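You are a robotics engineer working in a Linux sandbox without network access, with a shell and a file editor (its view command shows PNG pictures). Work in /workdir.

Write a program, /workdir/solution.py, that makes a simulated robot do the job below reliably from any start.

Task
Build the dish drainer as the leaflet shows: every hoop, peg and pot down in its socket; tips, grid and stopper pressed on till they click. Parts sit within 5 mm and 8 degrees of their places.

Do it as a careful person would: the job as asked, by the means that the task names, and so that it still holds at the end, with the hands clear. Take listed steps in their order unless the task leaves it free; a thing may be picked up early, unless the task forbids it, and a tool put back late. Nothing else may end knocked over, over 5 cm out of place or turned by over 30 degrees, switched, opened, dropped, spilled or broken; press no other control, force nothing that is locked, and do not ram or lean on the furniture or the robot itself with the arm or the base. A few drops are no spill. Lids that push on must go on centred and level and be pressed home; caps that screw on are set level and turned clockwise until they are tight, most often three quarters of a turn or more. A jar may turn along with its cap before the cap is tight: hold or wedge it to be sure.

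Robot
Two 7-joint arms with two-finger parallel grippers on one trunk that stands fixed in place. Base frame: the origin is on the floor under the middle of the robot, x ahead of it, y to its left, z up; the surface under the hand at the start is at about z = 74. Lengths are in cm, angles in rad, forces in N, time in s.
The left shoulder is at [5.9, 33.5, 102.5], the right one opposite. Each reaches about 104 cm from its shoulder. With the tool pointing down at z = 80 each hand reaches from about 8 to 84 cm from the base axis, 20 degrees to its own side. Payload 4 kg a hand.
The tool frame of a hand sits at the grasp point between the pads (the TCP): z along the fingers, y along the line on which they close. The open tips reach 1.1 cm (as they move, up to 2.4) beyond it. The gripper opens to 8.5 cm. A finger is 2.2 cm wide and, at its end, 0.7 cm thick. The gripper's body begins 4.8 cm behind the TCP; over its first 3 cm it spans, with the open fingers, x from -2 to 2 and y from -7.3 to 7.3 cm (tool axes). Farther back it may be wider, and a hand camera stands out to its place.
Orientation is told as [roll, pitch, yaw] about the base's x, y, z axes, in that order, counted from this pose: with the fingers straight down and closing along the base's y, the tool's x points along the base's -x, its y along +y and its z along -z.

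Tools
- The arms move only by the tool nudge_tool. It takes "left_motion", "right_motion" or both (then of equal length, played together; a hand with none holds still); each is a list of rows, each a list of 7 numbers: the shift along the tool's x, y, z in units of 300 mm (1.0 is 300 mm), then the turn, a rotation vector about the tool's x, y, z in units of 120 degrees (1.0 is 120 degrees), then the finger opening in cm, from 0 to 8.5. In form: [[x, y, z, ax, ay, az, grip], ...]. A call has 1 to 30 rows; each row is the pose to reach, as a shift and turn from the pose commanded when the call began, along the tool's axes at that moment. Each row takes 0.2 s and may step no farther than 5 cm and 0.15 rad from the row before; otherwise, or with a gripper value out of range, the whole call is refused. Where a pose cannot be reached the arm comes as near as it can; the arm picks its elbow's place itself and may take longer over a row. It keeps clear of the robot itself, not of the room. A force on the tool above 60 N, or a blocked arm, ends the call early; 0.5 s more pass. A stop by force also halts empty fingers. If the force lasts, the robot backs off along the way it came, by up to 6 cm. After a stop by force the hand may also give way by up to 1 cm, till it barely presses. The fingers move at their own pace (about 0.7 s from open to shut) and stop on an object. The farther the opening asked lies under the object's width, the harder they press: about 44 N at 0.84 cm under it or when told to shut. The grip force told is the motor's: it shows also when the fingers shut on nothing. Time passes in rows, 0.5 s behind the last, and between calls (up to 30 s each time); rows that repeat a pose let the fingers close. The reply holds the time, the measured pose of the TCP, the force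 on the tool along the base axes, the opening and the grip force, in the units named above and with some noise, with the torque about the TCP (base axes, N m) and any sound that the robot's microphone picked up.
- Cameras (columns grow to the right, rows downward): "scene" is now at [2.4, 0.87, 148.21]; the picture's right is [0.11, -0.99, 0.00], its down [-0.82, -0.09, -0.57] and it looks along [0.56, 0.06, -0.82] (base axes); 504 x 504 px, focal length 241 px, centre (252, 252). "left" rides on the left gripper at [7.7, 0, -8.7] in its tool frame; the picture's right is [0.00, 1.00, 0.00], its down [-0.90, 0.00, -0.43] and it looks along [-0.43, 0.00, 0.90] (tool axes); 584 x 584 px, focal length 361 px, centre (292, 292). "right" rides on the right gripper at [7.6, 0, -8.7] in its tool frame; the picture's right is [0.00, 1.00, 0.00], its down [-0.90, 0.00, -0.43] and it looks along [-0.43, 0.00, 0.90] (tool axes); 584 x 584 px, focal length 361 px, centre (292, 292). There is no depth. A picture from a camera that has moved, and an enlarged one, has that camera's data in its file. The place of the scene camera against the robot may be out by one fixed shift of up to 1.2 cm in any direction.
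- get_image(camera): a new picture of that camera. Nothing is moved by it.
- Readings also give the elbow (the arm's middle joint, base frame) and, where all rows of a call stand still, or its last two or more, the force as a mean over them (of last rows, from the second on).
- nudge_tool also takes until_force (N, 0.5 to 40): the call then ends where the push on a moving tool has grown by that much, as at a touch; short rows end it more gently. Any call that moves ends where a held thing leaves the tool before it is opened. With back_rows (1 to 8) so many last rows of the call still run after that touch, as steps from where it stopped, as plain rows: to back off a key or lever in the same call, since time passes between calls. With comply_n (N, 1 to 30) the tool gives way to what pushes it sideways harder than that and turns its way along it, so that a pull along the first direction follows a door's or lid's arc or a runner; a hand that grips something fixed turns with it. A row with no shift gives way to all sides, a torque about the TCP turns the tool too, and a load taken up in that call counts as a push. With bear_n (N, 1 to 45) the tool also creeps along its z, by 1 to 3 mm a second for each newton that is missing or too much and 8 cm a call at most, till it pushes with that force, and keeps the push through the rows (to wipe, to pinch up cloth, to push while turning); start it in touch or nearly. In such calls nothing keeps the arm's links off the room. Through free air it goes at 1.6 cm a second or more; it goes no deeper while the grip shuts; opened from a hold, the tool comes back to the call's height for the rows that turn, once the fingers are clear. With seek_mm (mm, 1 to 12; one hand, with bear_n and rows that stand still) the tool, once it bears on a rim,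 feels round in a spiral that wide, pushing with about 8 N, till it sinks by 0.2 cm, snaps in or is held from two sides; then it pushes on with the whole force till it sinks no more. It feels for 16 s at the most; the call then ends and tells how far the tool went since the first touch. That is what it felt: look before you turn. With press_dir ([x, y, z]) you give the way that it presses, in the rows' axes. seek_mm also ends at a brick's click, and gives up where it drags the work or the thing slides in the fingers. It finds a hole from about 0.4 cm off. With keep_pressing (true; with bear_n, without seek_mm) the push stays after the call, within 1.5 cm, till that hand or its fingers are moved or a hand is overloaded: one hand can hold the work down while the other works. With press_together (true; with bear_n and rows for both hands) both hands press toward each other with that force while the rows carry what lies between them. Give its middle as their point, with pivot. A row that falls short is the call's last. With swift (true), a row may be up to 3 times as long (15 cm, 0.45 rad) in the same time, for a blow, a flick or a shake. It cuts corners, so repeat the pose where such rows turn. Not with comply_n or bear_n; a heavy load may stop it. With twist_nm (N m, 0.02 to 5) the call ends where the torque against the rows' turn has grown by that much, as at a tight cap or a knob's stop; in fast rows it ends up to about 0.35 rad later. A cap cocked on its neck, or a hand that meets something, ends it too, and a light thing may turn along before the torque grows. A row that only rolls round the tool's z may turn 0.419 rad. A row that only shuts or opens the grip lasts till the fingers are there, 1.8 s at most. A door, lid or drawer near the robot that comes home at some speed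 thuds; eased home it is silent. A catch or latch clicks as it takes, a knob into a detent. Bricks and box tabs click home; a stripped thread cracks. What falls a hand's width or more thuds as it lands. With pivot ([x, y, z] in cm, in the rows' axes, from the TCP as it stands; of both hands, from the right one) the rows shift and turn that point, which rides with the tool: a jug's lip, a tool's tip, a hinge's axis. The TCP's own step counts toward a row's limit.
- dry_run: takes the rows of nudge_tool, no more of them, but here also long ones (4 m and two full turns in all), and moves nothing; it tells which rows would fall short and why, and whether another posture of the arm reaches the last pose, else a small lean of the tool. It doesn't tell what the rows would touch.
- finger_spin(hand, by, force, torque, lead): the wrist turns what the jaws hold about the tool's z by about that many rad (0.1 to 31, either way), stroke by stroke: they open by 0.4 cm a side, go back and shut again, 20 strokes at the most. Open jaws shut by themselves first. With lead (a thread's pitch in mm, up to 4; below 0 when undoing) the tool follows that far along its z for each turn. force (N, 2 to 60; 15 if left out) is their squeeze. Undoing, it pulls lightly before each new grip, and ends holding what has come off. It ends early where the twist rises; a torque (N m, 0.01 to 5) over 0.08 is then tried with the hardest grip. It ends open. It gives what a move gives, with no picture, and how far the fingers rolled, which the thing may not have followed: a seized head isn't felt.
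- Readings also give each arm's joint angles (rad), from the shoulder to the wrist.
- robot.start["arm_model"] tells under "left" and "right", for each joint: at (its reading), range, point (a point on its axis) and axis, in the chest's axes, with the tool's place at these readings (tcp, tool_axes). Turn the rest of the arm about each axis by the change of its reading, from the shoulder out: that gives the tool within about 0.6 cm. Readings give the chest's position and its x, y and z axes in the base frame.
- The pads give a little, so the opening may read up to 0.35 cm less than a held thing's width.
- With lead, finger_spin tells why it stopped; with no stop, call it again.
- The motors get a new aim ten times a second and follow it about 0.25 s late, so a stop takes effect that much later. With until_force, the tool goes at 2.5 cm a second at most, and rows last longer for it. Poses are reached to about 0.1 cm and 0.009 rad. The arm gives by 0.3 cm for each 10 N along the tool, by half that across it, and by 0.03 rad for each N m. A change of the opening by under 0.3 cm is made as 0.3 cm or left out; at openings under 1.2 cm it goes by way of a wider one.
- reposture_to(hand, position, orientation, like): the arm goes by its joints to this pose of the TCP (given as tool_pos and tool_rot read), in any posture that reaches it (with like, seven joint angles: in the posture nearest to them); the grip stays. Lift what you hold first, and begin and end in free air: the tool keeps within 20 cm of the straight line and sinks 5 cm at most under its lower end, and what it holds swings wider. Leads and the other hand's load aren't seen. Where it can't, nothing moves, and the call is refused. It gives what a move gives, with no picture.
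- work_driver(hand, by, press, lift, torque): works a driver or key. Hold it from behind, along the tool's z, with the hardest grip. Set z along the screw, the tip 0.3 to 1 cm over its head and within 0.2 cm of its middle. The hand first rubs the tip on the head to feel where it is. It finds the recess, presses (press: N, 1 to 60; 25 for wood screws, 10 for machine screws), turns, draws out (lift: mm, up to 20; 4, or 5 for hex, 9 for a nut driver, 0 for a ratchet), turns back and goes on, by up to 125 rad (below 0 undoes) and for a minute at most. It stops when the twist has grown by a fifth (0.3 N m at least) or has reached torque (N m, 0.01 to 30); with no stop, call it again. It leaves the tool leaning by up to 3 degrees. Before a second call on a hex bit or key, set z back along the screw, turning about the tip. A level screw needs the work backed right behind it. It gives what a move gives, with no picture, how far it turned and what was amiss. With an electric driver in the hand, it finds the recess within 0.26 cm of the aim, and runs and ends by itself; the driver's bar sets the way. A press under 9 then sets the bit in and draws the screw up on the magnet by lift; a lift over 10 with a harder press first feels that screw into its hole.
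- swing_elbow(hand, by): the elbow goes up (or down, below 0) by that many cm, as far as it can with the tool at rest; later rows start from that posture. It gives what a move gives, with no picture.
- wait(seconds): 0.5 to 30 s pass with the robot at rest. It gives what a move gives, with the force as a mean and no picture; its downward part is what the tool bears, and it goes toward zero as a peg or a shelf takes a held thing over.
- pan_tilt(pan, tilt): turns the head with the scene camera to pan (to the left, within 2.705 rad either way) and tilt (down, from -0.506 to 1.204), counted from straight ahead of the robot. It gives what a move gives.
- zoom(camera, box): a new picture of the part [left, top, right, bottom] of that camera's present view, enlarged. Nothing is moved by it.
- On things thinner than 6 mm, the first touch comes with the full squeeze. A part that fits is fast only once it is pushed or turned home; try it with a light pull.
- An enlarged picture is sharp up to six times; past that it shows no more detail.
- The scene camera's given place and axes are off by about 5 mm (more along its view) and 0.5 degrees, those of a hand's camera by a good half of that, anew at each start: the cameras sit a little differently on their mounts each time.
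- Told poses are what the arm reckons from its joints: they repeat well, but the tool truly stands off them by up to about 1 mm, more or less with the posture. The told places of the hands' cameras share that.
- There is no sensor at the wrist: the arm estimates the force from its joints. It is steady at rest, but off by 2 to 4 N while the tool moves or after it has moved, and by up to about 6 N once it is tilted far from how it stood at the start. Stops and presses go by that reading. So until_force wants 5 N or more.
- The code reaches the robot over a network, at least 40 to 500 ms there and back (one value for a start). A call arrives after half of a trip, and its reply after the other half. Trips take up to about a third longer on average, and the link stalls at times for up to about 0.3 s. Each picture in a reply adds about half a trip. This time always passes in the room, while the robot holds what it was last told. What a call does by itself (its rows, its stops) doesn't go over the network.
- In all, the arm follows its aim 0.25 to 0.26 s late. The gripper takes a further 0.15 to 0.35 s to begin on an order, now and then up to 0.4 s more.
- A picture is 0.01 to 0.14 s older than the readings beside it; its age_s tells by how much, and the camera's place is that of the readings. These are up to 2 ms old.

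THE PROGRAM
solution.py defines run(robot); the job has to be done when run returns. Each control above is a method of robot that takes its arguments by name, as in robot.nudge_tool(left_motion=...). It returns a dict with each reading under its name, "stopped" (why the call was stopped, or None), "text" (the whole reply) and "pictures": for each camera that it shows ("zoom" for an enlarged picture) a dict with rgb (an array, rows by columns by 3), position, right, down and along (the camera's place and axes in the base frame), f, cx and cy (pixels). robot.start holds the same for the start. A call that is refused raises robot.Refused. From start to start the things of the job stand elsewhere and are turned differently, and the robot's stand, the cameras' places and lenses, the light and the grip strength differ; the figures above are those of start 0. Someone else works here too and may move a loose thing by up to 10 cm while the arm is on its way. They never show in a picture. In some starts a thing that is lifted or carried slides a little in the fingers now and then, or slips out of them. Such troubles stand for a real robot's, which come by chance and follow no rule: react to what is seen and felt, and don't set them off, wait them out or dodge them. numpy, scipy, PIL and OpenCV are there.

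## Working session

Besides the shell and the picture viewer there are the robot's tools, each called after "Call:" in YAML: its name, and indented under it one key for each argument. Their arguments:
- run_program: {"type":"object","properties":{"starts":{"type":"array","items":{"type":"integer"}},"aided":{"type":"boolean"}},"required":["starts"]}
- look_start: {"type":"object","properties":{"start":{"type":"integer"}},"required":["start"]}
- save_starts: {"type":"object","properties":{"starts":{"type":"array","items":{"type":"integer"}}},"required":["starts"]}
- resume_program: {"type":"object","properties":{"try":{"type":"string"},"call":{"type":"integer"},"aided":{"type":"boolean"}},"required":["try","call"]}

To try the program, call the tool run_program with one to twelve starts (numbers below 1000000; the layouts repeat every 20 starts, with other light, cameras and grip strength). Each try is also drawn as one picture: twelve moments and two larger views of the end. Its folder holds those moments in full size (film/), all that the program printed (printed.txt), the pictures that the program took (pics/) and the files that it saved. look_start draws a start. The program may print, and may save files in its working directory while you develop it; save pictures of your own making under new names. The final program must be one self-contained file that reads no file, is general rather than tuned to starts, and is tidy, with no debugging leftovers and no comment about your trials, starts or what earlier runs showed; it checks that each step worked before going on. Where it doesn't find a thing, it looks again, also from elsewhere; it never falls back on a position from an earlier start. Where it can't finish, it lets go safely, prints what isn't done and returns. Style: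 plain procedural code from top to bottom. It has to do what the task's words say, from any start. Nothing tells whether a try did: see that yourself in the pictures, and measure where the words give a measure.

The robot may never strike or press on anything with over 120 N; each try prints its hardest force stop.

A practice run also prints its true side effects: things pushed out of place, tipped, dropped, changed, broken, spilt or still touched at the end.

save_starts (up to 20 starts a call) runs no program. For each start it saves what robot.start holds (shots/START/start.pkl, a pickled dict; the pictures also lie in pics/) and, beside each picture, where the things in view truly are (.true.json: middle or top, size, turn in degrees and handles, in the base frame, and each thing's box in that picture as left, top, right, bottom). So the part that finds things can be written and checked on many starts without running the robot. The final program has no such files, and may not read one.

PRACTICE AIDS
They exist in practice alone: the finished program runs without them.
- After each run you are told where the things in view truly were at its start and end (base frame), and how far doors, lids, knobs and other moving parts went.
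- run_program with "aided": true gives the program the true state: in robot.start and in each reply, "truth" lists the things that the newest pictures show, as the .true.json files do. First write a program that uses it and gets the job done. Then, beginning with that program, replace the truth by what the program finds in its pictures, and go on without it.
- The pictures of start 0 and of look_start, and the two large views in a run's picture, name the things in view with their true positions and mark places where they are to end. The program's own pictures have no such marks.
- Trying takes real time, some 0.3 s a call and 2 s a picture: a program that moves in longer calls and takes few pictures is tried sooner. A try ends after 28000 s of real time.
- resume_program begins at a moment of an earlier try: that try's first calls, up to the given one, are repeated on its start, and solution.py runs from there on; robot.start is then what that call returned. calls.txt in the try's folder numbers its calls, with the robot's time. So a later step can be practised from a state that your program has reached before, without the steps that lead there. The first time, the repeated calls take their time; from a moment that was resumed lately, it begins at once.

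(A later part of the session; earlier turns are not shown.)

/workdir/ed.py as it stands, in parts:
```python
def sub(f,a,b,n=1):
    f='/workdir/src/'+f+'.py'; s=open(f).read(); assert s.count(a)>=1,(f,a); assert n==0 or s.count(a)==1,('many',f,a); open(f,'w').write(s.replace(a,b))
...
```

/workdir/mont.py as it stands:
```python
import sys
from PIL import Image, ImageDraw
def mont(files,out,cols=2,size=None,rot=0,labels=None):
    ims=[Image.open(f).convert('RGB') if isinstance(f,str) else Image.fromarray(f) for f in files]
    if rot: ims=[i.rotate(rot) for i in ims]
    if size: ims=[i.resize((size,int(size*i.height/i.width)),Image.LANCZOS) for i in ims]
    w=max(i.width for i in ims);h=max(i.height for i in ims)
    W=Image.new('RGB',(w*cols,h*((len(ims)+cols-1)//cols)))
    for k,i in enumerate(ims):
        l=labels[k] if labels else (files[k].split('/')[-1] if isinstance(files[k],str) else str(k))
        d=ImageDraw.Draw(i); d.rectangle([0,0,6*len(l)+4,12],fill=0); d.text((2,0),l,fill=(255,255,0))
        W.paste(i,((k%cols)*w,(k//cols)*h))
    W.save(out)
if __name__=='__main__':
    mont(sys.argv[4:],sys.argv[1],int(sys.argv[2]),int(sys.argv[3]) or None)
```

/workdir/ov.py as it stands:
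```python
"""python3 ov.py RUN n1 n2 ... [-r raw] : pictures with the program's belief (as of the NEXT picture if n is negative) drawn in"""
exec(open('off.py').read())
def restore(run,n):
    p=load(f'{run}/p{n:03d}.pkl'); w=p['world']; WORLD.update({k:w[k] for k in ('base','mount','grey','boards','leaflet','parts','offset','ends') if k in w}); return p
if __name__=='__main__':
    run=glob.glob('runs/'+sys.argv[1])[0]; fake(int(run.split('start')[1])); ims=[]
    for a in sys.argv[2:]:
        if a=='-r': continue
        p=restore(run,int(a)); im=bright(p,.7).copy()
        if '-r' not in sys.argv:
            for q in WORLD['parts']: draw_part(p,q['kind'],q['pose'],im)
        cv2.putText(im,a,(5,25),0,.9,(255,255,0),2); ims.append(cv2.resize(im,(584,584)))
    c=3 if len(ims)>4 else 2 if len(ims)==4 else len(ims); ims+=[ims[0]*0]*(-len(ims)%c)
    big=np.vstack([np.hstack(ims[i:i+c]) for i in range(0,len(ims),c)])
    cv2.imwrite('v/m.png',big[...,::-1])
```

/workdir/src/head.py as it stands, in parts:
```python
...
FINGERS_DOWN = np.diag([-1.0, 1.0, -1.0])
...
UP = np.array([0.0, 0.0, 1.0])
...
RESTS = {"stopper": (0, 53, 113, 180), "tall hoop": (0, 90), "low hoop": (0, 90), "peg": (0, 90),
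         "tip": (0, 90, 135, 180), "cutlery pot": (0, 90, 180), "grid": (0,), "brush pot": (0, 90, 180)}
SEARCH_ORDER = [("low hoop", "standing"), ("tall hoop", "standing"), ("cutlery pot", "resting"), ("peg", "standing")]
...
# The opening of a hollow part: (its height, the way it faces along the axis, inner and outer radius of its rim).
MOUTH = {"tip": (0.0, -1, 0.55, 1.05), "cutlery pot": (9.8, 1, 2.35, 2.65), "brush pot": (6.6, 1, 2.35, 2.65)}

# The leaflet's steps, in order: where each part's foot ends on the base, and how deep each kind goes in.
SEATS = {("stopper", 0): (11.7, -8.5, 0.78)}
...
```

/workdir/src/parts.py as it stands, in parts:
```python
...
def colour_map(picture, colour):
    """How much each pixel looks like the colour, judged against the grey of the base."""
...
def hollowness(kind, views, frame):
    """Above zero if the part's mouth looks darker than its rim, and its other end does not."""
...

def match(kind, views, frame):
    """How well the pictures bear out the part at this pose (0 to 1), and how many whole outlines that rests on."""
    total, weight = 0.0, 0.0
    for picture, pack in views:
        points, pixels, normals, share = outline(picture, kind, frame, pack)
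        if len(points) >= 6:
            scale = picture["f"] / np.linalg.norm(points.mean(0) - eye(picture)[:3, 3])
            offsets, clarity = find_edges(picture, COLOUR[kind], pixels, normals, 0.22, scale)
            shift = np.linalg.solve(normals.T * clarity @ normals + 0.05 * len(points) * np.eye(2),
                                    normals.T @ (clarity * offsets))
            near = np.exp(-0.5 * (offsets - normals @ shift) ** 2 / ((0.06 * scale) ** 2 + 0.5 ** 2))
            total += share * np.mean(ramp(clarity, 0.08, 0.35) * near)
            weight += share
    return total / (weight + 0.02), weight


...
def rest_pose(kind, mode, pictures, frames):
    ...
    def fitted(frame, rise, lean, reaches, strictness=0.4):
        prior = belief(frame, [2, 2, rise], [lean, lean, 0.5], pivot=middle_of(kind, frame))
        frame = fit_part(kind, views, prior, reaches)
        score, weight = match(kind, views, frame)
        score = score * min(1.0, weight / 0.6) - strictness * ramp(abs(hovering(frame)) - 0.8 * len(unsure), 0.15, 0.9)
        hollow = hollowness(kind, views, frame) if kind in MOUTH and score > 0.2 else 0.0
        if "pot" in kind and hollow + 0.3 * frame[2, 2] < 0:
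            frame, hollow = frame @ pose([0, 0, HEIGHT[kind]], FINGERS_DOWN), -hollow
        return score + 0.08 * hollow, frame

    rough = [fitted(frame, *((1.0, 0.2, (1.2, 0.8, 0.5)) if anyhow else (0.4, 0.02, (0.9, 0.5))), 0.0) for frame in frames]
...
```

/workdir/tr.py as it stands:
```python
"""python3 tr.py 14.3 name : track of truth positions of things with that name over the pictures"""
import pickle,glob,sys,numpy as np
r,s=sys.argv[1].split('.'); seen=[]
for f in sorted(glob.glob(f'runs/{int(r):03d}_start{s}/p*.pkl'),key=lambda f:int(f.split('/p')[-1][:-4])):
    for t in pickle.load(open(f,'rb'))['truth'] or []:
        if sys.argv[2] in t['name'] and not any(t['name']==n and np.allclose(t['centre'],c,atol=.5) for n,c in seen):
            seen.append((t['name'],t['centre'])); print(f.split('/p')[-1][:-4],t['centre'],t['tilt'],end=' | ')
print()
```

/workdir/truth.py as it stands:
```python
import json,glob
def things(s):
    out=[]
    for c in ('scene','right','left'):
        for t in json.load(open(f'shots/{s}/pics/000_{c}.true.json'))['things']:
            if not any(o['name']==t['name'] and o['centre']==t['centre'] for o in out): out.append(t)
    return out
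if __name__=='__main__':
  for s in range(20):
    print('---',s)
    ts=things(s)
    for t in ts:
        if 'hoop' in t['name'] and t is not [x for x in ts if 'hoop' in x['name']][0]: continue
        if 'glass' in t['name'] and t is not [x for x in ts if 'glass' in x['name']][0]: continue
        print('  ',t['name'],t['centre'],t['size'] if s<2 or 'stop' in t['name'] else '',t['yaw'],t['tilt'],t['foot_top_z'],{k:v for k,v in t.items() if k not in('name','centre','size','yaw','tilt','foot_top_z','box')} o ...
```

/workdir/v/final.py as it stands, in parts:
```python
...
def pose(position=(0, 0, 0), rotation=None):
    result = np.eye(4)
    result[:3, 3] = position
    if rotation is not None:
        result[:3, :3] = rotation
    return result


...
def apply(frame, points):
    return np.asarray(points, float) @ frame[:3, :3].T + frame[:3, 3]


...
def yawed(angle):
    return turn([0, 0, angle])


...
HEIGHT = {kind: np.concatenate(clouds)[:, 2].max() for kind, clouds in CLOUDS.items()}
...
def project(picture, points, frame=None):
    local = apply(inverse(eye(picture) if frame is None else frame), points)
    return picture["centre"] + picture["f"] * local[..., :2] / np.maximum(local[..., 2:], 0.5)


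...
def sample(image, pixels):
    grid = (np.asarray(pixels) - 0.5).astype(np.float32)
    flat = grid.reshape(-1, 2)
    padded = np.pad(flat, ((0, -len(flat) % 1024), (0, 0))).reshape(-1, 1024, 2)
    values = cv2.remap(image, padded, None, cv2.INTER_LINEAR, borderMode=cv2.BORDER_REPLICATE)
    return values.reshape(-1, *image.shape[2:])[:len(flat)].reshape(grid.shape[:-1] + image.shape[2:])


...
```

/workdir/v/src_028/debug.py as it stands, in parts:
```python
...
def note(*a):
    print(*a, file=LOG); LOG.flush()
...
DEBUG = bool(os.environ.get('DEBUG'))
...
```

```bash
cd /workdir && sed -n 330,600p src/plan.py
```

```text
            yield bar @ tool, angle, cost


@functools.lru_cache(None)
def holds(kind):
    """The ways to hold a part: the tool's pose in the part's frame, its angle to the part's axis, and a cost.

    Holds that only serve to move the part to a better place are given the angle pi."""
    width, stretch, heights = GRIPS[kind]
    stems = [pose([0, y, 0]) for y in ((-4.5, 4.5) if "hoop" in kind else (0,))]
    found = [(tool, angle, cost + 3 * ("hoop" in kind)) for stem in stems for tool, angle, cost in pinches(
        kind, stem, stretch, heights, range(-170, 181, 10), (0, -0.35, 0.35, -0.7, 0.7), (0.3, 0.45, 0.6, 1.0))]
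    endways = pose([0, 0, HEIGHT[kind] / 2], turn([np.pi / 2, 0, 0]))
    spare = {"stopper": [(pose(), (0, 0.85), (0.3,))], "peg": [(pose(), stretch, (2.8, 4.5, 6))],
             "tip": [(endways, (-0.5, 0.5), (0,))]}.get(kind, [])
    if "hoop" in kind:
        for angle, depth in itertools.product(np.radians(range(-40, 41, 10)), (0.3, 0.6, 0.9, 1.6)):
            rotation = yawed(np.pi / 2) @ pointing_down(0, angle)
            tool = pose([0, 0, HEIGHT[kind] - 0.6] - rotation[:, 2] * (finger_length(width) - depth), rotation)
            found.append((tool, angle, 1.5 * ramp(depth, 1.6, 0.0) ** 2))
        top = frame_along([0, 0, HEIGHT[kind] - 0.6], [0, 1, 0])
        for roll in [pose(rotation=yawed(k * np.pi / 6)) for k in range(12)]:
            spare += [(stems[0] @ roll, stretch, np.linspace(2.4, stretch[1] - 0.3, 4)), (top @ roll, (-2.6, 2.6), (0, 2))]
    for bar, stretch, heights in spare:
        found += [(tool, np.pi, cost + 3 + 3 * abs(bar[0, 0] * bar[0, 1])) for tool, _, cost in pinches(
            kind, bar, stretch, heights, range(-180, 180, 15), (0,), (0.15, 0.4, 0.9))]
    return [np.array(column) for column in zip(*found)]


def spins(kind, frame):
    """The frames that describe the same placing of the part."""
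    if "hoop" in kind:
        return np.array([frame, frame @ pose(rotation=yawed(np.pi))])
    level = frame_along(frame[:3, 3], frame[:3, 2])
    return np.array([level @ pose(rotation=yawed(k * np.pi / 12)) for k in range(24)])


def floor_room(tools, opening):
    """The room between the floor and the gripper, once its fingers have closed a little from this opening."""
    points, needs = hand_points(round(max(opening - 1, 0), 1), True)
    slopes = np.array_split(tools[..., 2, :3].reshape(-1, 3), tools.size // 20000 + 1)
    reach = np.concatenate([(batch @ points.T - needs).min(-1) for batch in slopes]).reshape(tools.shape[:-2])
    return tools[..., 2, 3] + reach - floor_height(tools[..., :3, 3] + 1.5 * tools[..., :3, 2])


def crowding(spare):
    return np.where(spare < 0, np.inf, 2 * ramp(spare, 0.45, 0) ** 2)


def way_out(kind, tools, hold):
    """Which way the open fingers leave a part: straight up, or backwards if one of them is under a hoop's top."""
    caught = ("hoop" in kind and abs(hold[0, 1]) < 0.9) * (np.abs(tools[..., 2:3, :3] @ hold[0, :3]) < 0.9)
    return np.where(caught, -tools[..., :3, 2], UP)


def roomiest(pack, tools, ways_out, costs, opening, limit, care=1.0):
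    """The cheapest of these poses, counting how tight it is to get in to each. Returns (cost, index)."""
    points, needs = hand_points(round(opening, 1))
    floor = crowding(floor_room(tools, opening))
    best = (limit, None)
    for n in np.argsort(costs + floor):
        if costs[n] + floor[n] >= best[0] - 0.05 or WORLD["patience"] <= 0:
            break
        tight = floor[n]
        for rise in (0, 1.5, 3.5, 6, 9):
            WORLD["patience"] -= 1
            tool = shifted(tools[n], min(rise, 6) * ways_out[n] + max(rise - 6, 0) * UP)
            tight = max(tight, crowding(room(pack, tool, points, care * (needs + 0.03 * rise))))
            if costs[n] + tight >= best[0]:
                break
        best = min(best, (costs[n] + tight, n), key=lambda choice: choice[0])
    return best


def lookout(hand, grasp):
    """Where the hand waits before a grasp, with the part in its camera's view."""
    return raised(hand, shifted(grasp, -8 * grasp[:3, 2]), 2)


def open_for(kind, play=1.0):
    """The opening at which the fingers pass by the part with this much play."""
    return play + (2.8 if kind == "stopper" else GRIPS[kind][0])


def plan_transfer(part, goals, goal_costs, angle_costs, limit, play=1.0):
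    """The easiest way to take the part and bring it to one of the goals, or None if none costs less than the limit."""
    kind = part["kind"]
    grips, _, hold_costs = holds(kind)
    opening, release = open_for(kind, play), GRIPS[kind][0] + 0.6
    grasps = spins(kind, part["pose"])[None] @ grips[:, None]
    floor = crowding(floor_room(grasps, opening))
    options, best = [], None
    for hand in SIDE:
        costs = strain(hand, grasps, 11) + effort(hand, grasps) + shunned(hand, grasps) + 6 * grasps[..., 2, 1] ** 2
        costs += (hold_costs + angle_costs)[:, None]
        pack = obstacles(hand, part)
        options += [(bound, hand, n, costs[n], pack) for n, bound in enumerate((costs + floor).min(1)) if bound < limit]
    WORLD["patience"] = 6000
    for bound, hand, n, costs, pack in sorted(options, key=lambda option: option[0]):
        if bound + goal_costs.min() >= limit - 0.05:
            break
        ends = goals @ grips[n]
        end_costs = strain(hand, ends, 11) + shunned(hand, ends) + goal_costs
        least = (end_costs + crowding(floor_room(ends, release))).min()
        if bound + least >= limit:
            continue
        taking, i = roomiest(pack, grasps[n], way_out(kind, grasps[n], grips[n]), costs, opening, limit - least, play)
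        if i is not None:
            end_costs += 0.1 * np.abs(swing_and_twist(hand, ends)[2] - swing_and_twist(hand, grasps[n, i])[2])
            giving, j = roomiest(pack, ends, way_out(kind, ends, grips[n]), end_costs, release, limit - taking)
            if j is not None:
                limit = taking + giving
                best = dict(hand=hand, hold=grips[n], grasp=grasps[n, i], goal=goals[j], end=ends[j], cost=limit,
                            opening=open_for(kind, max(play, 0.45)))
    return best


def plan_release(goals, goal_costs):
    """The best of the goals for the part as it now sits in the hand, or None."""
    hand, part, in_hand = (WORLD["held"][key] for key in ("hand", "part", "in_hand"))
    ends = goals @ inverse(in_hand)
    WORLD["patience"] = 2000
    costs = strain(hand, ends, 6) + effort(hand, ends) + shunned(hand, ends) + goal_costs
    ways_out = way_out(part["kind"], ends, inverse(in_hand))
    n = roomiest(obstacles(hand, part), ends, ways_out, costs, GRIPS[part["kind"]][0] + 0.6, 30)[1]
    return None if n is None else goals[n]


def part_at(step):
    return next((part for part in WORLD["parts"] if part["place"] == step), None)


def carrier_of(step):
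    return part_at((CARRIER.get(step[0]), step[1]))


def seat_pose(step):
    """Where the part of this step has to end: on the base, or on the part that carries it."""
    carrier = carrier_of(step)
    if carrier is None:
        return WORLD["base"] @ pose(SEATS[step])
    return carrier["pose"] @ pose([0, 0, SEATS[step][2] - BASE_FLOOR])


def seat_goals(step):
    """The poses at which a part may be let go in its seat, and their costs. Some drop the last bit by themselves."""
    seats = spins(step[0], seat_pose(step))
    early = (0.0,) if step[0] in CLICKS else (0.0, 0.4, 0.8, 1.2)
    return np.array([shifted(seat, rise * UP) for rise in early for seat in seats]), 1.0 * np.repeat(early, len(seats))


def free_spots(part):
    """A few clear places on the table that are easy to reach: near the part, and near each shoulder."""
    grid = level_grid(np.arange(24.0, 75, 2), np.arange(-70.0, 70, 2), TABLE).reshape(-1, 3)
    solids = [solid for solid in scene_solids(part) if solid[1][0] < 100]
    space = np.minimum.reduce([distances(packed(solids), grid + 0.5 * UP).min(0),
                               table_margin(grid, 1) + 2, table_margin(grid) - 1])
    awkward = [np.abs(np.linalg.norm((grid - shoulder)[:, :2], axis=1) - 48) / 10 for shoulder in SHOULDER.values()]
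    costs = 4 * ramp(space, 12, 4) ** 2 + np.linalg.norm(grid - part["pose"][:3, 3], axis=1) / 30
    costs[space < 4] = np.inf
    spots = []
    for extra in (np.min(awkward, 0), 1.5 * awkward[0], 1.5 * awkward[1]):
        if costs.min() < np.inf:
            spots.append(grid[(costs + extra).argmin()])
            costs[np.linalg.norm(grid - spots[-1], axis=1) < 10] = np.inf
    return spots


def plan_seating(part, step, limit):
    """The easiest way to take the part and bring it to its seat, holding it as straight as may be."""
    angles = np.abs(holds(part["kind"])[1])
    steepest, weight = (0.9, 5.0) if part["kind"] in CLICKS else (1.6, 1.3)
    slants = np.where(angles > steepest, np.inf, 0.4 * (angles > 0) + weight * angles ** 2)
    return plan_transfer(part, *seat_goals(step), slants, limit)


def table_goals(part, step):
    """The poses at which the part may be let go on clear table, the cheaper the easier it is to seat from there."""
    kind, lying, tilt = part["kind"], part["pose"], np.degrees(tilt_of(part["pose"]))
    leans = [(lean, lean / 20) for lean in range(0, RIGHTS_ITSELF.get(kind, -1) + 1, 5 if kind == "grid" else 10)]
    leans += [(rest + off, 3 + rest / 45 + abs(off) / 20 + 3 * (rest > tilt - 20))
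              for rest in RESTS[kind] if rest > 0 for off in (0, -15, 15) if rest + off <= 180]
    goals, costs, easiest = [pose()], [np.inf], 15
    for spot, heading in itertools.product(free_spots(part), np.arange(12) * np.pi / 6):
        outwards = unit((spot - SHOULDER["left" if spot[1] > 0 else "right"]) * [1, 1, 0])
        onwards = 2 * abs(yawed(heading)[:, 0] @ outwards)
        if kind not in RIGHTS_ITSELF:
            part["pose"] = resting(kind, yawed(heading) @ turn([0, np.pi / 2, 0]), spot, TABLE)
            way = plan_seating(part, step, easiest + 1.5)
            onwards = 20 if way is None else way["cost"]
            easiest, part["pose"] = min(easiest, onwards), lying
        for (lean, cost), spin in itertools.product(leans, (0, np.pi)):
            goals.append(resting(kind, yawed(heading) @ turn([0, np.radians(lean), 0]) @ yawed(spin), spot, TABLE + 0.15))
            costs.append(cost + onwards * (lean > RIGHTS_ITSELF.get(kind, -1)))
    return np.array(goals), np.array(costs) - min(costs)


def choose_way(part, step, detours):
    """A way straight to the seat if there is an easy one, or else by way of the table. Returns it, or None."""
    kind, upright = part["kind"], tilt_of(part["pose"]) < 0.75
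    settled = stands_in_holder(kind, part["pose"]) or detours > (3 if kind in RIGHTS_ITSELF else 0) or upright and detours
    easy = 20 if settled else 4.5 if kind in RIGHTS_ITSELF else 7 if kind == "peg" else 10.5
    spots = None
    for _ in range(8):
        way = plan_seating(part, step, easy) if upright or kind not in RIGHTS_ITSELF else None
        spots = spots or way is None and table_goals(part, step)
        detour = None if way else plan_transfer(part, *spots, 0.0, 25)
        way = way or detour or plan_seating(part, step, 20)
        if way is None:
            way = detour = plan_transfer(part, *spots, 0.0, 30, 0.2)
        if way is None or reachable(way["hand"], way):
            return way and dict(way, detour=detour is not None)
    return None


def plan_touch(point, opening, part, onwards, patience):
    """The easiest way to put the fingertips at the point, with room to go on from there. Returns (hand, tool) or None."""
    leans = [np.zeros(3)] + [yawed(k * np.pi / 4) @ [lean, 0, 0] for k in range(8) for lean in (0.2, 0.4, 0.6, 0.85)]
    rotations = [turn(lean) @ pointing_down(k * np.pi / 12) for lean in leans for k in range(24)]
    tools = np.array([pose(point - rotation @ [0, 0, finger_length(opening)], rotation) for rotation in rotations])
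    best, limit = None, 20
    for hand in SIDE:
        WORLD["patience"] = patience
        costs = strain(hand, tools, 4) + effort(hand, tools) + shunned(hand, tools)
        costs += 8 * (1 + tools[:, 2, 2]) + 20 * tools[:, 2, 1] ** 2
        limit, n = roomiest(obstacles(hand, part), tools, [onwards] * len(tools), costs, opening, limit)
        best = best if n is None else (hand, tools[n])
    return best


def plan_shove(part):
    """A stroke of the shut fingertips that pushes the part out into the open. Returns (hand, tool, stroke) or None."""
    points = apply(part["pose"], SURFACE[part["kind"]])
    floor, top = points[:, 2].min(), points[:, 2].max()
    points = points[points[:, 2] > floor + 0.4]
    others, everything = packed(scene_solids(part)), packed(scene_solids())
    clutter = sum(cv2.GaussianBlur(np.sqrt(skyline(part) - TABLE), (0, 0), width) for width in (3, 9))

    def awkwardness(places):
        radius = min(np.linalg.norm((places.mean(0) - shoulder)[:2]) for shoulder in SHOULDER.values())
        crowded = sample(clutter, map_pixels(places)).mean()
        return crowded + ramp(radius, 55, 85) + 3 * ramp(table_margin(places).min(), 8, 2)

    strokes = []
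    for way in (yawed(k * np.pi / 8)[:, 0] for k in range(16)):
        free = next((n for n in range(7) if distances(others, points + (n + 1) * way).min() < -0.15), 7)
        starts = points[points[:, 2] < top - 0.3] - 1.6 * way
        starts = starts[distances(everything, starts + 0.95 * UP).min(0) > 0.95]
        if free > 1 and len(starts):
            off_line = np.abs((starts - points.mean(0)) @ np.cross(UP, way))
            start = starts[(off_line + 2 * starts[:, 2]).argmin()]
            strokes += [(awkwardness(points + length * way) + 0.03 * length, start, (length + 0.8) * way)
                        for length in {min(free, 3), free}]
    for _, start, stroke in sorted(strokes, key=lambda option: option[0])[:12]:
        touch = plan_touch(start, 0.0, part, stroke / 6, 600)
        if touch is not None:
            return *touch, stroke
    return None
```

```bash
cd /workdir && cat mv.py | head -30; python3 mv.py -s 380 28.130:158,159,162,163,168,169 21.110:224,225,228 && python3 tr.py 28.130 'cutlery grid' | head -20
```

```text
"""python3 mv.py [-r] [-s size] RUN:n RUN:n ... : montage over several runs (RUN like 14.6)"""
exec(open('ov.py').read().split("if __name__")[0])
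A=sys.argv[1:]; raw='-r' in A; S=int(A[A.index('-s')+1]) if '-s' in A else 380; ims=[]
for a in A:
    if ':' not in a: continue
    r,ns=a.split(':'); r,s=r.split('.'); run=f'runs/{int(r):03d}_start{s}'; fake(int(s))
    for n in ns.split(','):
        p=restore(run,int(n)); im=bright(p,.7).copy()
        if not raw:
            for q in WORLD['parts']: draw_part(p,q['kind'],q['pose'],im)
        im=cv2.resize(im,(S,S),interpolation=cv2.INTER_AREA); cv2.putText(im,f'{s}:{n}',(3,18),0,.6,(255,255,0),2); ims.append(im)
c=min(len(ims),1540//S); ims+=[ims[0]*0]*(-len(ims)%c)
cv2.imwrite('v/m.png',np.vstack([np.hstack(ims[i:i+c]) for i in range(0,len(ims),c)])[...,::-1])
001 [53.6, -44.8, 75.4] 0 | 148 [55.6, -34.5, 76.1] 14 | 169 [59.4, -13.5, 86.6] 180 | 173 [59.4, -13.7, 85.1] 180 | 175 [59.7, -13.5, 87.2] 178 | 181 [64.4, -35.4, 94.0] 162 | 182 [62.3, -23.1, 92.4] 146 | 184 [67.6, -30.3, 89.5] 179 | 189 [67.9, -30.0, 82.0] 180 | 200 [80.9, -29.7, 74.6] 180 | 276 [44.1, -70.1, 74.6] 180 | 
```

View /workdir/v/m.png

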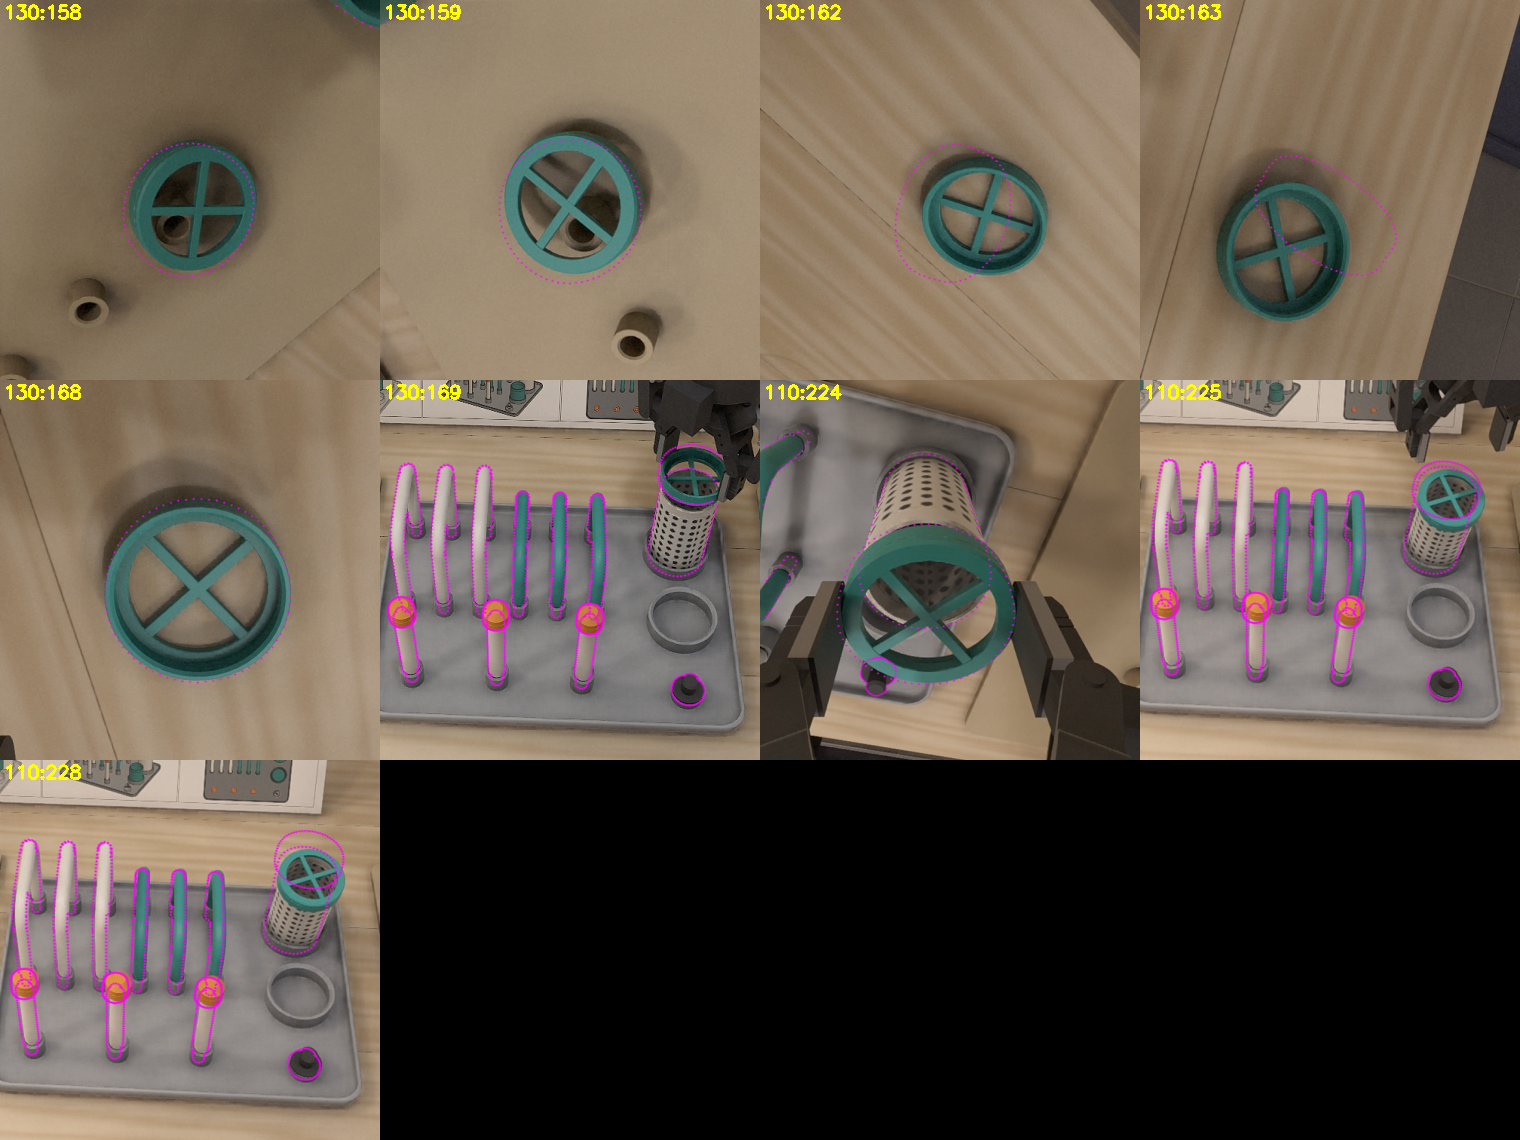

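```bash
cd /workdir && cat src/debug.py | sed -n 1,92p; cat ov.py | head -40; cat t24.py | head -40; cat drop.py; cat ed.py
```

```text
import pickle, os, sys
np.set_printoptions(suppress=True, linewidth=200, precision=2)
LOG = sys.stdout if os.environ.get('OFFLINE') else open('log.txt', 'w')
COUNT = [0]
CAP = 1700
def note(*a):
    print(*a, file=LOG); LOG.flush()
def trace(hand, goal, r, options):
    if WORLD['held']: TOUCHED.add(WORLD['held']['part']['kind'])
    t = tool_pose(hand)
    extra = [l[:60] for l in r['text'].split('\n') if not l.startswith(('left_', 'right_', 'chest', 'head', 'time', 'left joints', 'right joints', 'stop'))]
    note(' .', r['time_s'], hand[0], t[:3, 3], 'e', t[:3, 3] - goal[:3, 3], (turn_vector(t[:3, :3] @ goal[:3, :3].T) * 1000).round(), 'F', r[hand + '_ft_force'], 'op', r[hand + '_opening'], 'q', reading(hand, 'joint angles'), options or '', (r['stopped'] or '')[11:75], extra or '')
def keep(picture, reply):
    COUNT[0] += 1
    picture['n'] = COUNT[0]
    picture['truth'] = reply.get('truth')
    pickle.dump({k: v for k, v in picture.items() if k not in ('light', 'likeness', 'colour')}, open('p%03d.pkl' % COUNT[0], 'wb'))
    return picture
DEBUG = bool(os.environ.get('DEBUG'))

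NAMES={'drain stopper':'stopper','glass peg':'peg','peg tip':'tip','cutlery grid':'grid'}
TRUTH=[]
def truth_gap(kind, frame):
    m = middle_of(kind, frame)
    ts = [t for t in TRUTH if NAMES.get(t['name'], t['name']) == kind]
    if not ts: return ''
    t = min(ts, key=lambda t: np.linalg.norm(t['centre'] - m))
    return 'T %s tilt %.0f/%s' % (m - t['centre'], np.degrees(tilt_of(frame)), t['tilt'])
_keep = keep
def keep(picture, reply):
    if reply.get('truth'):
        new = reply['truth']
        if WORLD['held']: TOUCHED.add(WORLD['held']['part']['kind'])
        watch(new)
        if WORLD.get('truth_time', -9) > WORLD['reading']['time_s'] - 1.5:
            new = new + [o for o in TRUTH if not any(o['name'] == t['name'] and np.allclose(o['centre'], t['centre'], atol=0.4) for t in new)]
        TRUTH[:] = new
        WORLD['truth_time'] = WORLD['reading']['time_s']
    note('PIC', COUNT[0] + 1, picture['camera'])
    picture['tools'] = {hand: tool_pose(hand) for hand in SIDE}
    if WORLD['reading']['time_s'] > CAP and not WORLD.get('capped'):
        WORLD['capped'] = True; note('CAPPED'); summary(); raise SystemExit
    picture['world'] = {k: WORLD.get(k) for k in ('base', 'mount', 'grey', 'boards', 'leaflet', 'offset', 'ends')}
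    picture['world']['parts'] = [{k: v for k, v in p.items() if k != 'pictures'} for p in WORLD['parts']]
    picture['world']['held'] = WORLD['held'] and (WORLD['held']['hand'], WORLD['held']['part']['kind'], WORLD['held']['in_hand'])
    return _keep(picture, reply)
def summary():
    robot = WORLD['robot']; T = []
    if WORLD['base'] is not None and 'truth' in robot.start:
        for pts in ([[-17, -13, 0], [17, 13, 12]], [[9, -11, 0], [14, -6, 3]]):
            snapshot('scene', apply(WORLD['base'], box_round(np.mean(pts, 0), np.ptp(pts, axis=0) / 2)))
        base = next((t for t in TRUTH if t['name'] == 'drainer base'), None)
        bad = []
        if base:
            B = pose([*base['centre'][:2], 74], yawed(np.radians(base['yaw'])))
            B = min([B, B @ pose(rotation=yawed(np.pi))], key=lambda f: gap_between(f, WORLD['base'])[1])
            for step, xyz in SEATS.items():
                c = middle_of(step[0], B @ pose(xyz)); ts = [t for t in TRUTH if NAMES.get(t['name'], t['name']) == step[0]]
                if not ts:
                    if step[0] != 'stopper': bad.append((step, 'unseen'))
                    continue
                t = min(ts, key=lambda t: np.linalg.norm(t['centre'] - c)); d = t['centre'] - c
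                if np.hypot(*d[:2]) > 0.4 or abs(d[2]) > 0.2 or t['tilt'] > 4: bad.append((step, d.round(1).tolist(), t['tilt']))
        note('RESULT', 'OK' if base and not bad else 'BAD', bad, 'unclicked', [p['place'] for p in WORLD['parts'] if p['place'] and p['kind'] in CLICKS and not p['clicked']])
    note('END', WORLD['reading']['time_s'], COUNT[0], 'pictures')


SEEN = []
def watch(new):
    """logs loose things that jump while no hand was near them"""
    for t in new:
        c = np.array(t['centre']); old = [o for o in SEEN if o['name'] == t['name']]
        if any(np.linalg.norm(o['centre'] - c) < 1.5 for o in old): continue
        full = len(old) >= COUNTS.get(NAMES.get(t['name'], t['name']), 1)
        if full and not any(kind == NAMES.get(t['name'], t['name']) for kind in TOUCHED): note('MOVED', t['name'], c, [o['centre'] for o in old][:3])
        SEEN.append(dict(name=t['name'], centre=c))
TOUCHED = set()
def relative_truth(part, carrier, estimate):
    near = lambda name, p: min([t for t in TRUTH if t['name'] == name] or [dict(centre=[0, 0, 0], tilt=-1)], key=lambda t: np.linalg.norm(t['centre'] - middle_of(p['kind'], p['pose'])))
    a, b = near('peg tip', part), near('glass peg', carrier)
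    return estimate - (np.array(a['centre']) - b['centre'] - [0, 0, 5.54]), a['tilt'], b['tilt']

def on_level(picture, pixels, height):
    """Where the rays through these pixels meet a level plane."""
    frame = eye(picture)
    flat = (np.asarray(pixels, float) - picture["centre"]) / picture["f"]
    rays = np.concatenate([flat, np.ones_like(flat[..., :1])], -1) @ frame[:3, :3].T
    return frame[:3, 3] + rays * (height - frame[2, 3]) / np.minimum(rays[..., 2:], -0.05)


"""python3 ov.py RUN n1 n2 ... [-r raw] : pictures with the program's belief (as of the NEXT picture if n is negative) drawn in"""
exec(open('off.py').read())
def restore(run,n):
    p=load(f'{run}/p{n:03d}.pkl'); w=p['world']; WORLD.update({k:w[k] for k in ('base','mount','grey','boards','leaflet','parts','offset','ends') if k in w}); return p
if __name__=='__main__':
    run=glob.glob('runs/'+sys.argv[1])[0]; fake(int(run.split('start')[1])); ims=[]
    for a in sys.argv[2:]:
        if a=='-r': continue
        p=restore(run,int(a)); im=bright(p,.7).copy()
        if '-r' not in sys.argv:
            for q in WORLD['parts']: draw_part(p,q['kind'],q['pose'],im)
        cv2.putText(im,a,(5,25),0,.9,(255,255,0),2); ims.append(cv2.resize(im,(584,584)))
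    c=3 if len(ims)>4 else 2 if len(ims)==4 else len(ims); ims+=[ims[0]*0]*(-len(ims)%c)
    big=np.vstack([np.hstack(ims[i:i+c]) for i in range(0,len(ims),c)])
    cv2.imwrite('v/m.png',big[...,::-1])
"""world of a run's picture -> planner.  python3 t24.py 19.40:PIC kind k"""
exec(open('t22.py').read().split("if __name__")[0])
import glob
def from_picture(spec, kind, at=None):
    r, n = spec.split(':'); a, b = r.split('.'); p = pickle.load(open(f'runs/{int(a):03d}_start{b}/p{int(n):03d}.pkl', 'rb'))
    s = int(b) % 20; P, T = prepare(s); WORLD.update(pickle.load(open(f'v/world{s}.pkl', 'rb'))); find_table([load(P['scene'][0])])
    WORLD.update({k: v for k, v in p['world'].items() if k in ('base', 'boards', 'leaflet', 'parts', 'ends')}); WORLD.update(unexplored=False, held=None); WORLD['aim'] = {h: parking(h) for h in SIDE}
    ps = [q for q in WORLD['parts'] if q['kind'] == kind and q['place'] is None]
    return min(ps, key=lambda q: np.linalg.norm(middle_of(kind, q['pose'])[:2] - at))
if __name__ == '__main__':
    for spec, step, at in [('19.40:%s' % sys.argv[1], ('tall hoop', 1), (52, 15)), ('19.40:199', ('low hoop', 0), (80, 15)), ('19.48:115', ('tip', 1), (51, -9)), ('19.59:44', ('stopper', 0), (46, -13))]:
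        part = from_picture(spec, step[0], at); print(spec, middle_of(step[0], part['pose']), np.degrees(tilt_of(part['pose'])))
        state = copy.deepcopy({x: WORLD[x] for x in ('base', 'boards', 'leaflet', 'parts', 'table', 'ends')})
        others = [q for q in state['parts'] if q['kind'] == step[0] and q['place'] is None]; me = min(others, key=lambda q: np.abs(q['pose'] - part['pose']).sum()); state['parts'] = [me] + [q for q in state['parts'] if q is not me]
        pickle.dump((int(spec.split('.')[1].split(':')[0]) % 20, step, state), open(f'v/noway_r{spec[3:5]}_{step[0].replace(" ", "")}_0.pkl', 'wb'))
        print(chain(part, step))


DROPS = dict(rng=None, plan={}, count=DROPCOUNT, salt=DROPSALT, kinds=DROPKINDS)
CAP = 1800
_order, _install = order, install
def install(step):
    if DROPS['rng'] is None:
        rng = DROPS['rng'] = np.random.default_rng([DROPS['salt'], int(WORLD['robot'].start['pictures']['scene']['rgb'].sum())])
        steps = [s for s in SEATS if s[0] in DROPS['kinds'] or not DROPS['kinds']]
        DROPS['plan'] = {steps[n]: rng.uniform(0, 1) for n in rng.permutation(len(steps))[:DROPS['count']]}
    DROPS['step'], DROPS['run'] = step, 0.0
    return _install(step)
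def order(control, **arguments):
    held = WORLD['held']; share = DROPS['plan'].get(DROPS.get('step'))
    if control == 'nudge_tool' and held and share is not None and 'until_force' not in arguments and arguments[held['hand'] + '_motion'][0][6] == 0:
        key = held['hand'] + '_motion'; rows = arguments[key]
        if DROPS['run'] == 0: DROPS['length'] = 14 + np.linalg.norm((seat_pose(DROPS['step']) - held['part']['pose'])[:2, 3])
        path = DROPS['run'] + 1e-6 + np.cumsum(np.linalg.norm(np.diff(np.r_[[[0, 0, 0]], np.array(rows)[:, :3]], axis=0), axis=1)) * 30
        DROPS['run'] = path[-1]
        if path[-1] > 1 + share * DROPS['length']:
            n = int(np.argmax(path > 1 + share * DROPS['length'])); del DROPS['plan'][DROPS['step']]
            _order(control, **{key: rows[:n + 1]})
            _order(control, **{key: [[0] * 6 + [GRIPS[held['part']['kind']][0] + 1.7]] * 2})
            reply = _order(control, **{key: [[0] * 7] * 2})
            note('FORCED DROP', held['part']['kind']); reply['stopped'] = 'the held thing left the tool'
            return reply
    return _order(control, **arguments)
def sub(f,a,b,n=1):
    f='/workdir/src/'+f+'.py'; s=open(f).read(); assert s.count(a)>=1,(f,a); assert n==0 or s.count(a)==1,('many',f,a); open(f,'w').write(s.replace(a,b))
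def fun(f,name,new):
    """replace the top-level function of that name"""
    import re
    f='/workdir/src/'+f+'.py'; s=open(f).read()
    m=re.search(r'^(@[^\n]*\n)?def '+name+r'\(.*?(?=^\n\n\S|\Z)',s,re.S|re.M); assert m,name
    open(f,'w').write(s[:m.start()]+new.strip('\n')+'\n'+s[m.end():] if new.strip() else s[:m.start()]+s[m.end()+2:])
```

```bash
cd /workdir && cat src/motion.py; sed -n 1,75p src/sight.py; ls runs | tr '\n' ' ' | cut -c1-200; df -h . | tail -1
```

```text
# ---------------------------------------------------------------- geometry

def unit(v):
    v = np.asarray(v, float)
    return v / (np.linalg.norm(v, axis=-1, keepdims=True) + 1e-12)


def turn(vector):
    """Rotation matrix of a rotation vector."""
    return cv2.Rodrigues(np.asarray(vector, float).reshape(3, 1))[0]


def turn_vector(matrix):
    return Rotation.from_matrix(matrix).as_rotvec()


def pose(position=(0, 0, 0), rotation=None):
    result = np.eye(4)
    result[:3, 3] = position
    if rotation is not None:
        result[:3, :3] = rotation
    return result


def inverse(frame):
    return pose(-frame[:3, :3].T @ frame[:3, 3], frame[:3, :3].T)


def apply(frame, points):
    return np.asarray(points, float) @ frame[:3, :3].T + frame[:3, 3]


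def shifted(frame, shift):
    return pose(frame[:3, 3] + shift, frame[:3, :3])


def yawed(angle):
    return turn([0, 0, angle])


def pointing_down(yaw, pitch=0.0, roll=0.0):
    return Rotation.from_euler("xyz", [roll, pitch, yaw]).as_matrix() @ FINGERS_DOWN


def gap_between(a, b):
    """Distance and angle between two poses."""
    cosine = (np.trace(a[:3, :3].T @ b[:3, :3]) - 1) / 2
    return np.linalg.norm(a[:3, 3] - b[:3, 3]), np.arccos(np.clip(cosine, -1, 1))


def blend(a, b, share):
    spin = turn_vector(a[:3, :3].T @ b[:3, :3])
    return pose(a[:3, 3] + share * (b[:3, 3] - a[:3, 3]), a[:3, :3] @ turn(share * spin))


def subdivide(start, waypoints, step, angle):
    poses = []
    for goal in waypoints:
        distance, swing = gap_between(start, goal)
        count = int(np.ceil(max(distance / step, swing / angle) - 0.001))
        poses += [blend(start, goal, k / count) for k in range(1, count + 1)]
        start = goal
    return poses


# ---------------------------------------------------------------- arms

def order(control, **arguments):
    """Calls a control of the robot, keeps its readings and counts the clicks that it heard."""
    reply = getattr(WORLD["robot"], control)(**arguments)
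    if "left_tool_pos" in reply:
        WORLD["reading"] = reply
    WORLD["clicks"] += sum(line.startswith("heard") and ("snap" in line or "click" in line)
                           for line in reply["text"].splitlines())
    return reply


def reading(hand, name):
    return np.array(WORLD["reading"][hand + "_" + name], float)[()]


def tool_pose(hand):
    roll, pitch, yaw = reading(hand, "tool_rot")
    return pose(reading(hand, "tool_pos") + WORLD["offset"][hand], pointing_down(yaw, pitch, roll))


def rows_to(hand, poses):
    origin = inverse(WORLD["aim"][hand])
    return [[*map(float, local[:3, 3] / 30), *map(float, turn_vector(local[:3, :3]) / np.radians(120)),
             WORLD["opening"][hand]] for local in (origin @ goal for goal in poses)]


def move(hand, waypoints, opening=None, step=4.0, rest=0, pressing=False, **options):
    """Takes the tool through the waypoints. Returns why it stopped early, if it did."""
    if opening is not None:
        WORLD["opening"][hand] = float(np.clip(opening, 0, 8.5))
    poses = subdivide(WORLD["aim"][hand], waypoints, step, 0.14) or waypoints[-1:]
    poses += poses[-1:] * rest
    while poses:
        count = next((n for n, goal in enumerate(poses[:30]) if gap_between(WORLD["aim"][hand], goal)[1] > 2.9), 30)
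        batch, poses = poses[:count], poses[count:]
        reply = order("nudge_tool", **{hand + "_motion": rows_to(hand, batch)}, **options)
        distance, swing = gap_between(batch[-1], tool_pose(hand))
        trace(hand, batch[-1], reply, options)
        if reply["stopped"] or not pressing and (distance > 0.6 or swing > 0.04):
            WORLD["aim"][hand] = tool_pose(hand)
            return reply["stopped"] or "fell short"
        WORLD["aim"][hand] = blend(batch[-1], tool_pose(hand), 0.0 if pressing else 0.25)
    return None


def set_fingers(hand, opening):
    move(hand, [WORLD["aim"][hand]], opening, rest=1)
    return float(reading(hand, "opening"))


def take_over(robot):
    WORLD.clear()
    WORLD.update(robot=robot, reading=robot.start, base=None, parts=[], boards={}, leaflet=None, grey={}, clicks=0,
                 held=None, busy=None, shunned=[], ghosts=[], unexplored=True, ends=(-80.0, 80.0))
    WORLD["given up"] = set()
    WORLD["offset"] = {camera: np.zeros(3) for camera in ("scene", *SIDE)}
    WORLD["aim"] = {hand: tool_pose(hand) for hand in SIDE}
    WORLD["opening"] = {hand: 8.5 for hand in SIDE}


# ---------------------------------------------------------------- pictures

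def develop(camera, raw):
    """A picture with its camera's told pose and the robot's state at that moment."""
    axes = np.array([raw["right"], raw["down"], raw["along"]], float).T
    picture = dict(camera=camera, f=raw["f"], centre=np.array([raw["cx"], raw["cy"]], float),
                   told=pose(raw["position"], Rotation.from_matrix(axes).as_matrix()),
                   rgb=np.asarray(raw["rgb"], np.uint8), size=len(raw["rgb"]),
                   arms=[solid for hand in SIDE for solid in arm_solids(hand)[:-1 if hand == camera else None]])
    picture["light"] = tone(picture)[..., 0].copy()
    return picture


def tone(picture):
    """Lightness, redness and yellowness of each pixel, as logarithms."""
    red, green, blue = np.log(cv2.GaussianBlur(picture["rgb"].astype(np.float32), (0, 0), 0.8) + 8).transpose(2, 0, 1)
    return np.dstack([(red + green + blue) / 3, red - green, green - blue])


def eye(picture):
    return shifted(picture["told"] @ WORLD["mount"][picture["camera"]], WORLD["offset"][picture["camera"]])


def project(picture, points, frame=None):
    local = apply(inverse(eye(picture) if frame is None else frame), points)
    return picture["centre"] + picture["f"] * local[..., :2] / np.maximum(local[..., 2:], 0.5)


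def in_frame(picture, pixels, margin=2):
    return ((pixels > margin) & (pixels < picture["size"] - margin)).all(-1)


def sample(image, pixels):
    grid = (np.asarray(pixels) - 0.5).astype(np.float32)
    flat = grid.reshape(-1, 2)
    padded = np.pad(flat, ((0, -len(flat) % 1024), (0, 0))).reshape(-1, 1024, 2)
    values = cv2.remap(image, padded, None, cv2.INTER_LINEAR, borderMode=cv2.BORDER_REPLICATE)
    return values.reshape(-1, *image.shape[2:])[:len(flat)].reshape(grid.shape[:-1] + image.shape[2:])


def level_grid(xs, ys, height):
    return np.stack(np.broadcast_arrays(xs[:, None], ys[None, :], height), -1).astype(float)


def snapshot(camera, points=None):
    """A new picture; enlarged round the given points, if there are any."""
    raw = WORLD["robot"].start["pictures"][camera]
    if points is not None:
        size = len(raw["rgb"])
        view = dict(centre=np.array([raw["cx"], raw["cy"]]), f=raw["f"])
        frame = eye(WORLD["head"]) if camera == "scene" else tool_pose(camera) @ WORLD["camera_place"][camera]
        pixels = np.clip(project(view, points, frame), 0, size)
        low, high = pixels.min(0), pixels.max(0)
        half = np.clip((high - low).max() / 2, size / 12, size / 2)
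        if half < 0.45 * size:
            middle = np.clip((low + high) / 2, half, size - half)
            reply = order("zoom", camera=camera, box=[*map(float, middle - half), *map(float, middle + half)])
            return keep(develop(camera, reply["pictures"]["zoom"]), reply)
    reply = order("get_image", camera=camera)
    return keep(develop(camera, reply["pictures"][camera]), reply)


def box_round(centre, half):
    return np.asarray(centre, float) + CUBE * half


def viewing_pose(hand, point, distance, rotation, row=-0.25):
    """The tool pose that shows the point above the fingers in the hand's picture."""
    place = WORLD["camera_place"][hand]
    ray = unit(rotation @ place[:3, :3] @ [0, row, 1])
    return pose(np.asarray(point) - distance * ray - rotation @ place[:3, 3], rotation)


002_start0 003_start0 004_start0 005_start0 006_start4 007_start21 007_start22 007_start23 008_start20 008_start24 008_start25 008_start26 008_start27 008_start28 008_start29 008_start30 008_start31 0
/dev/vda        252G   22G   60G  27% /
```

```bash
cd /workdir && cat > /tmp/e.py <<'EOF'
from ed import *
sub('parts','''def match(kind, views, frame):''','''def ribbing(views, frame):
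    """Above zero if the grid's cross shows at the height of its top, below zero if at the height of its foot."""
    spokes = np.linspace(0.6, 1.6, 6)[:, None, None] * [yawed(k * np.pi / 60)[:, 0] for k in range(120)]
    contrasts = []
    for height in (1.05, 0.2):
        points = apply(frame, spokes + height * UP)
        teal = [sample(colour_map(picture, "teal"), project(picture, points)) for picture, _ in views]
        contrasts.append(np.ptp(np.reshape(teal, (-1, 30)).mean(0)))
    if DEBUG: note("   ribs", np.round(contrasts, 2))
    return np.clip((contrasts[0] - contrasts[1]) / 0.2, -1, 1)


def match(kind, views, frame):''')
sub('parts','''        hollow = hollowness(kind, views, frame) if kind in MOUTH and score > 0.2 else 0.0
        if "pot" in kind and hollow + 0.3 * frame[2, 2] < 0:
            frame, hollow = frame @ pose([0, 0, HEIGHT[kind]], FINGERS_DOWN), -hollow
        return score + 0.08 * hollow, frame
''','''        right_way = 0.0
        if score > 0.2 and (kind in MOUTH or kind == "grid"):
            right_way = hollowness(kind, views, frame) if kind in MOUTH else ribbing(views, frame)
        if kind in SAME_OUTLINE_UPSIDE_DOWN and right_way + 0.3 * frame[2, 2] < 0:
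            frame, right_way = frame @ pose([0, 0, HEIGHT[kind]], FINGERS_DOWN), -right_way
        return score + 0.08 * right_way, frame
''')
sub('head','''"brush pot": (6.6, 1, 2.35, 2.65)}
''','''"brush pot": (6.6, 1, 2.35, 2.65)}
SAME_OUTLINE_UPSIDE_DOWN = ("cutlery pot", "grid", "brush pot")
''')
sub('head','"grid": (0,), "brush pot": (0, 90, 180)}','"grid": (0, 180), "brush pot": (0, 90, 180)}')
EOF
python3 /tmp/e.py || PYTHONPATH=. python3 /tmp/e.py; cat off.py | head -30; grep -l "examined grid" runs/0[12]*/log.txt | wc -l
```

```text
import os,pickle,glob,sys,time
os.environ['OFFLINE']='1'
for f in 'head motion shapes sight parts plan job debug'.split():
    if os.path.exists(f'/workdir/src/{f}.py'): exec(compile(open(f'/workdir/src/{f}.py').read(),f'/workdir/src/{f}.py','exec'))
from mont import mont
import truth
def fake(s):
    class R: start=pickle.load(open(f'shots/{s%20}/start.pkl','rb'))
    take_over(R); set_up_cameras(); return R
def load(f):
    p=pickle.load(open(f,'rb'))
    p['light']=tone(p)[...,0].copy()
    if 'arms' not in p: p['arms']=[x for h in SIDE for x in robot_solids(h,p['tools'][h],p['openings'][h],high_elbow(h,apply(p['tools'][h],[0,0,-WRIST])))[:-1 if h==p['camera'] else None]]
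    return p
def pics(run):
    out={}
    for l in open(f'{run}/log.txt'):
        if l.startswith('PIC'):
            _,n,name=l.split(); out.setdefault(name,[]).append(f'{run}/p{int(n):03d}.pkl')
    return out
def survey_run(s):
    run=glob.glob(f'runs/00[789]_start{20+s}')[0]; fake(s)
    base,mount=pickle.load(open(run+'/calib.pkl','rb')); WORLD['mount']=mount; WORLD['base']=base
    P=pics(run); T=[]
    for n,fs in P.items():
        for f in fs:
            for t in pickle.load(open(f,'rb'))['truth'] or []:
                if not any(o['name']==t['name'] and np.allclose(o['centre'],t['centre'],atol=0.5) for o in T): T.append(t)
    return P,T
NAMES={'drain stopper':'stopper','glass peg':'peg','peg tip':'tip','cutlery grid':'grid'}
61
```

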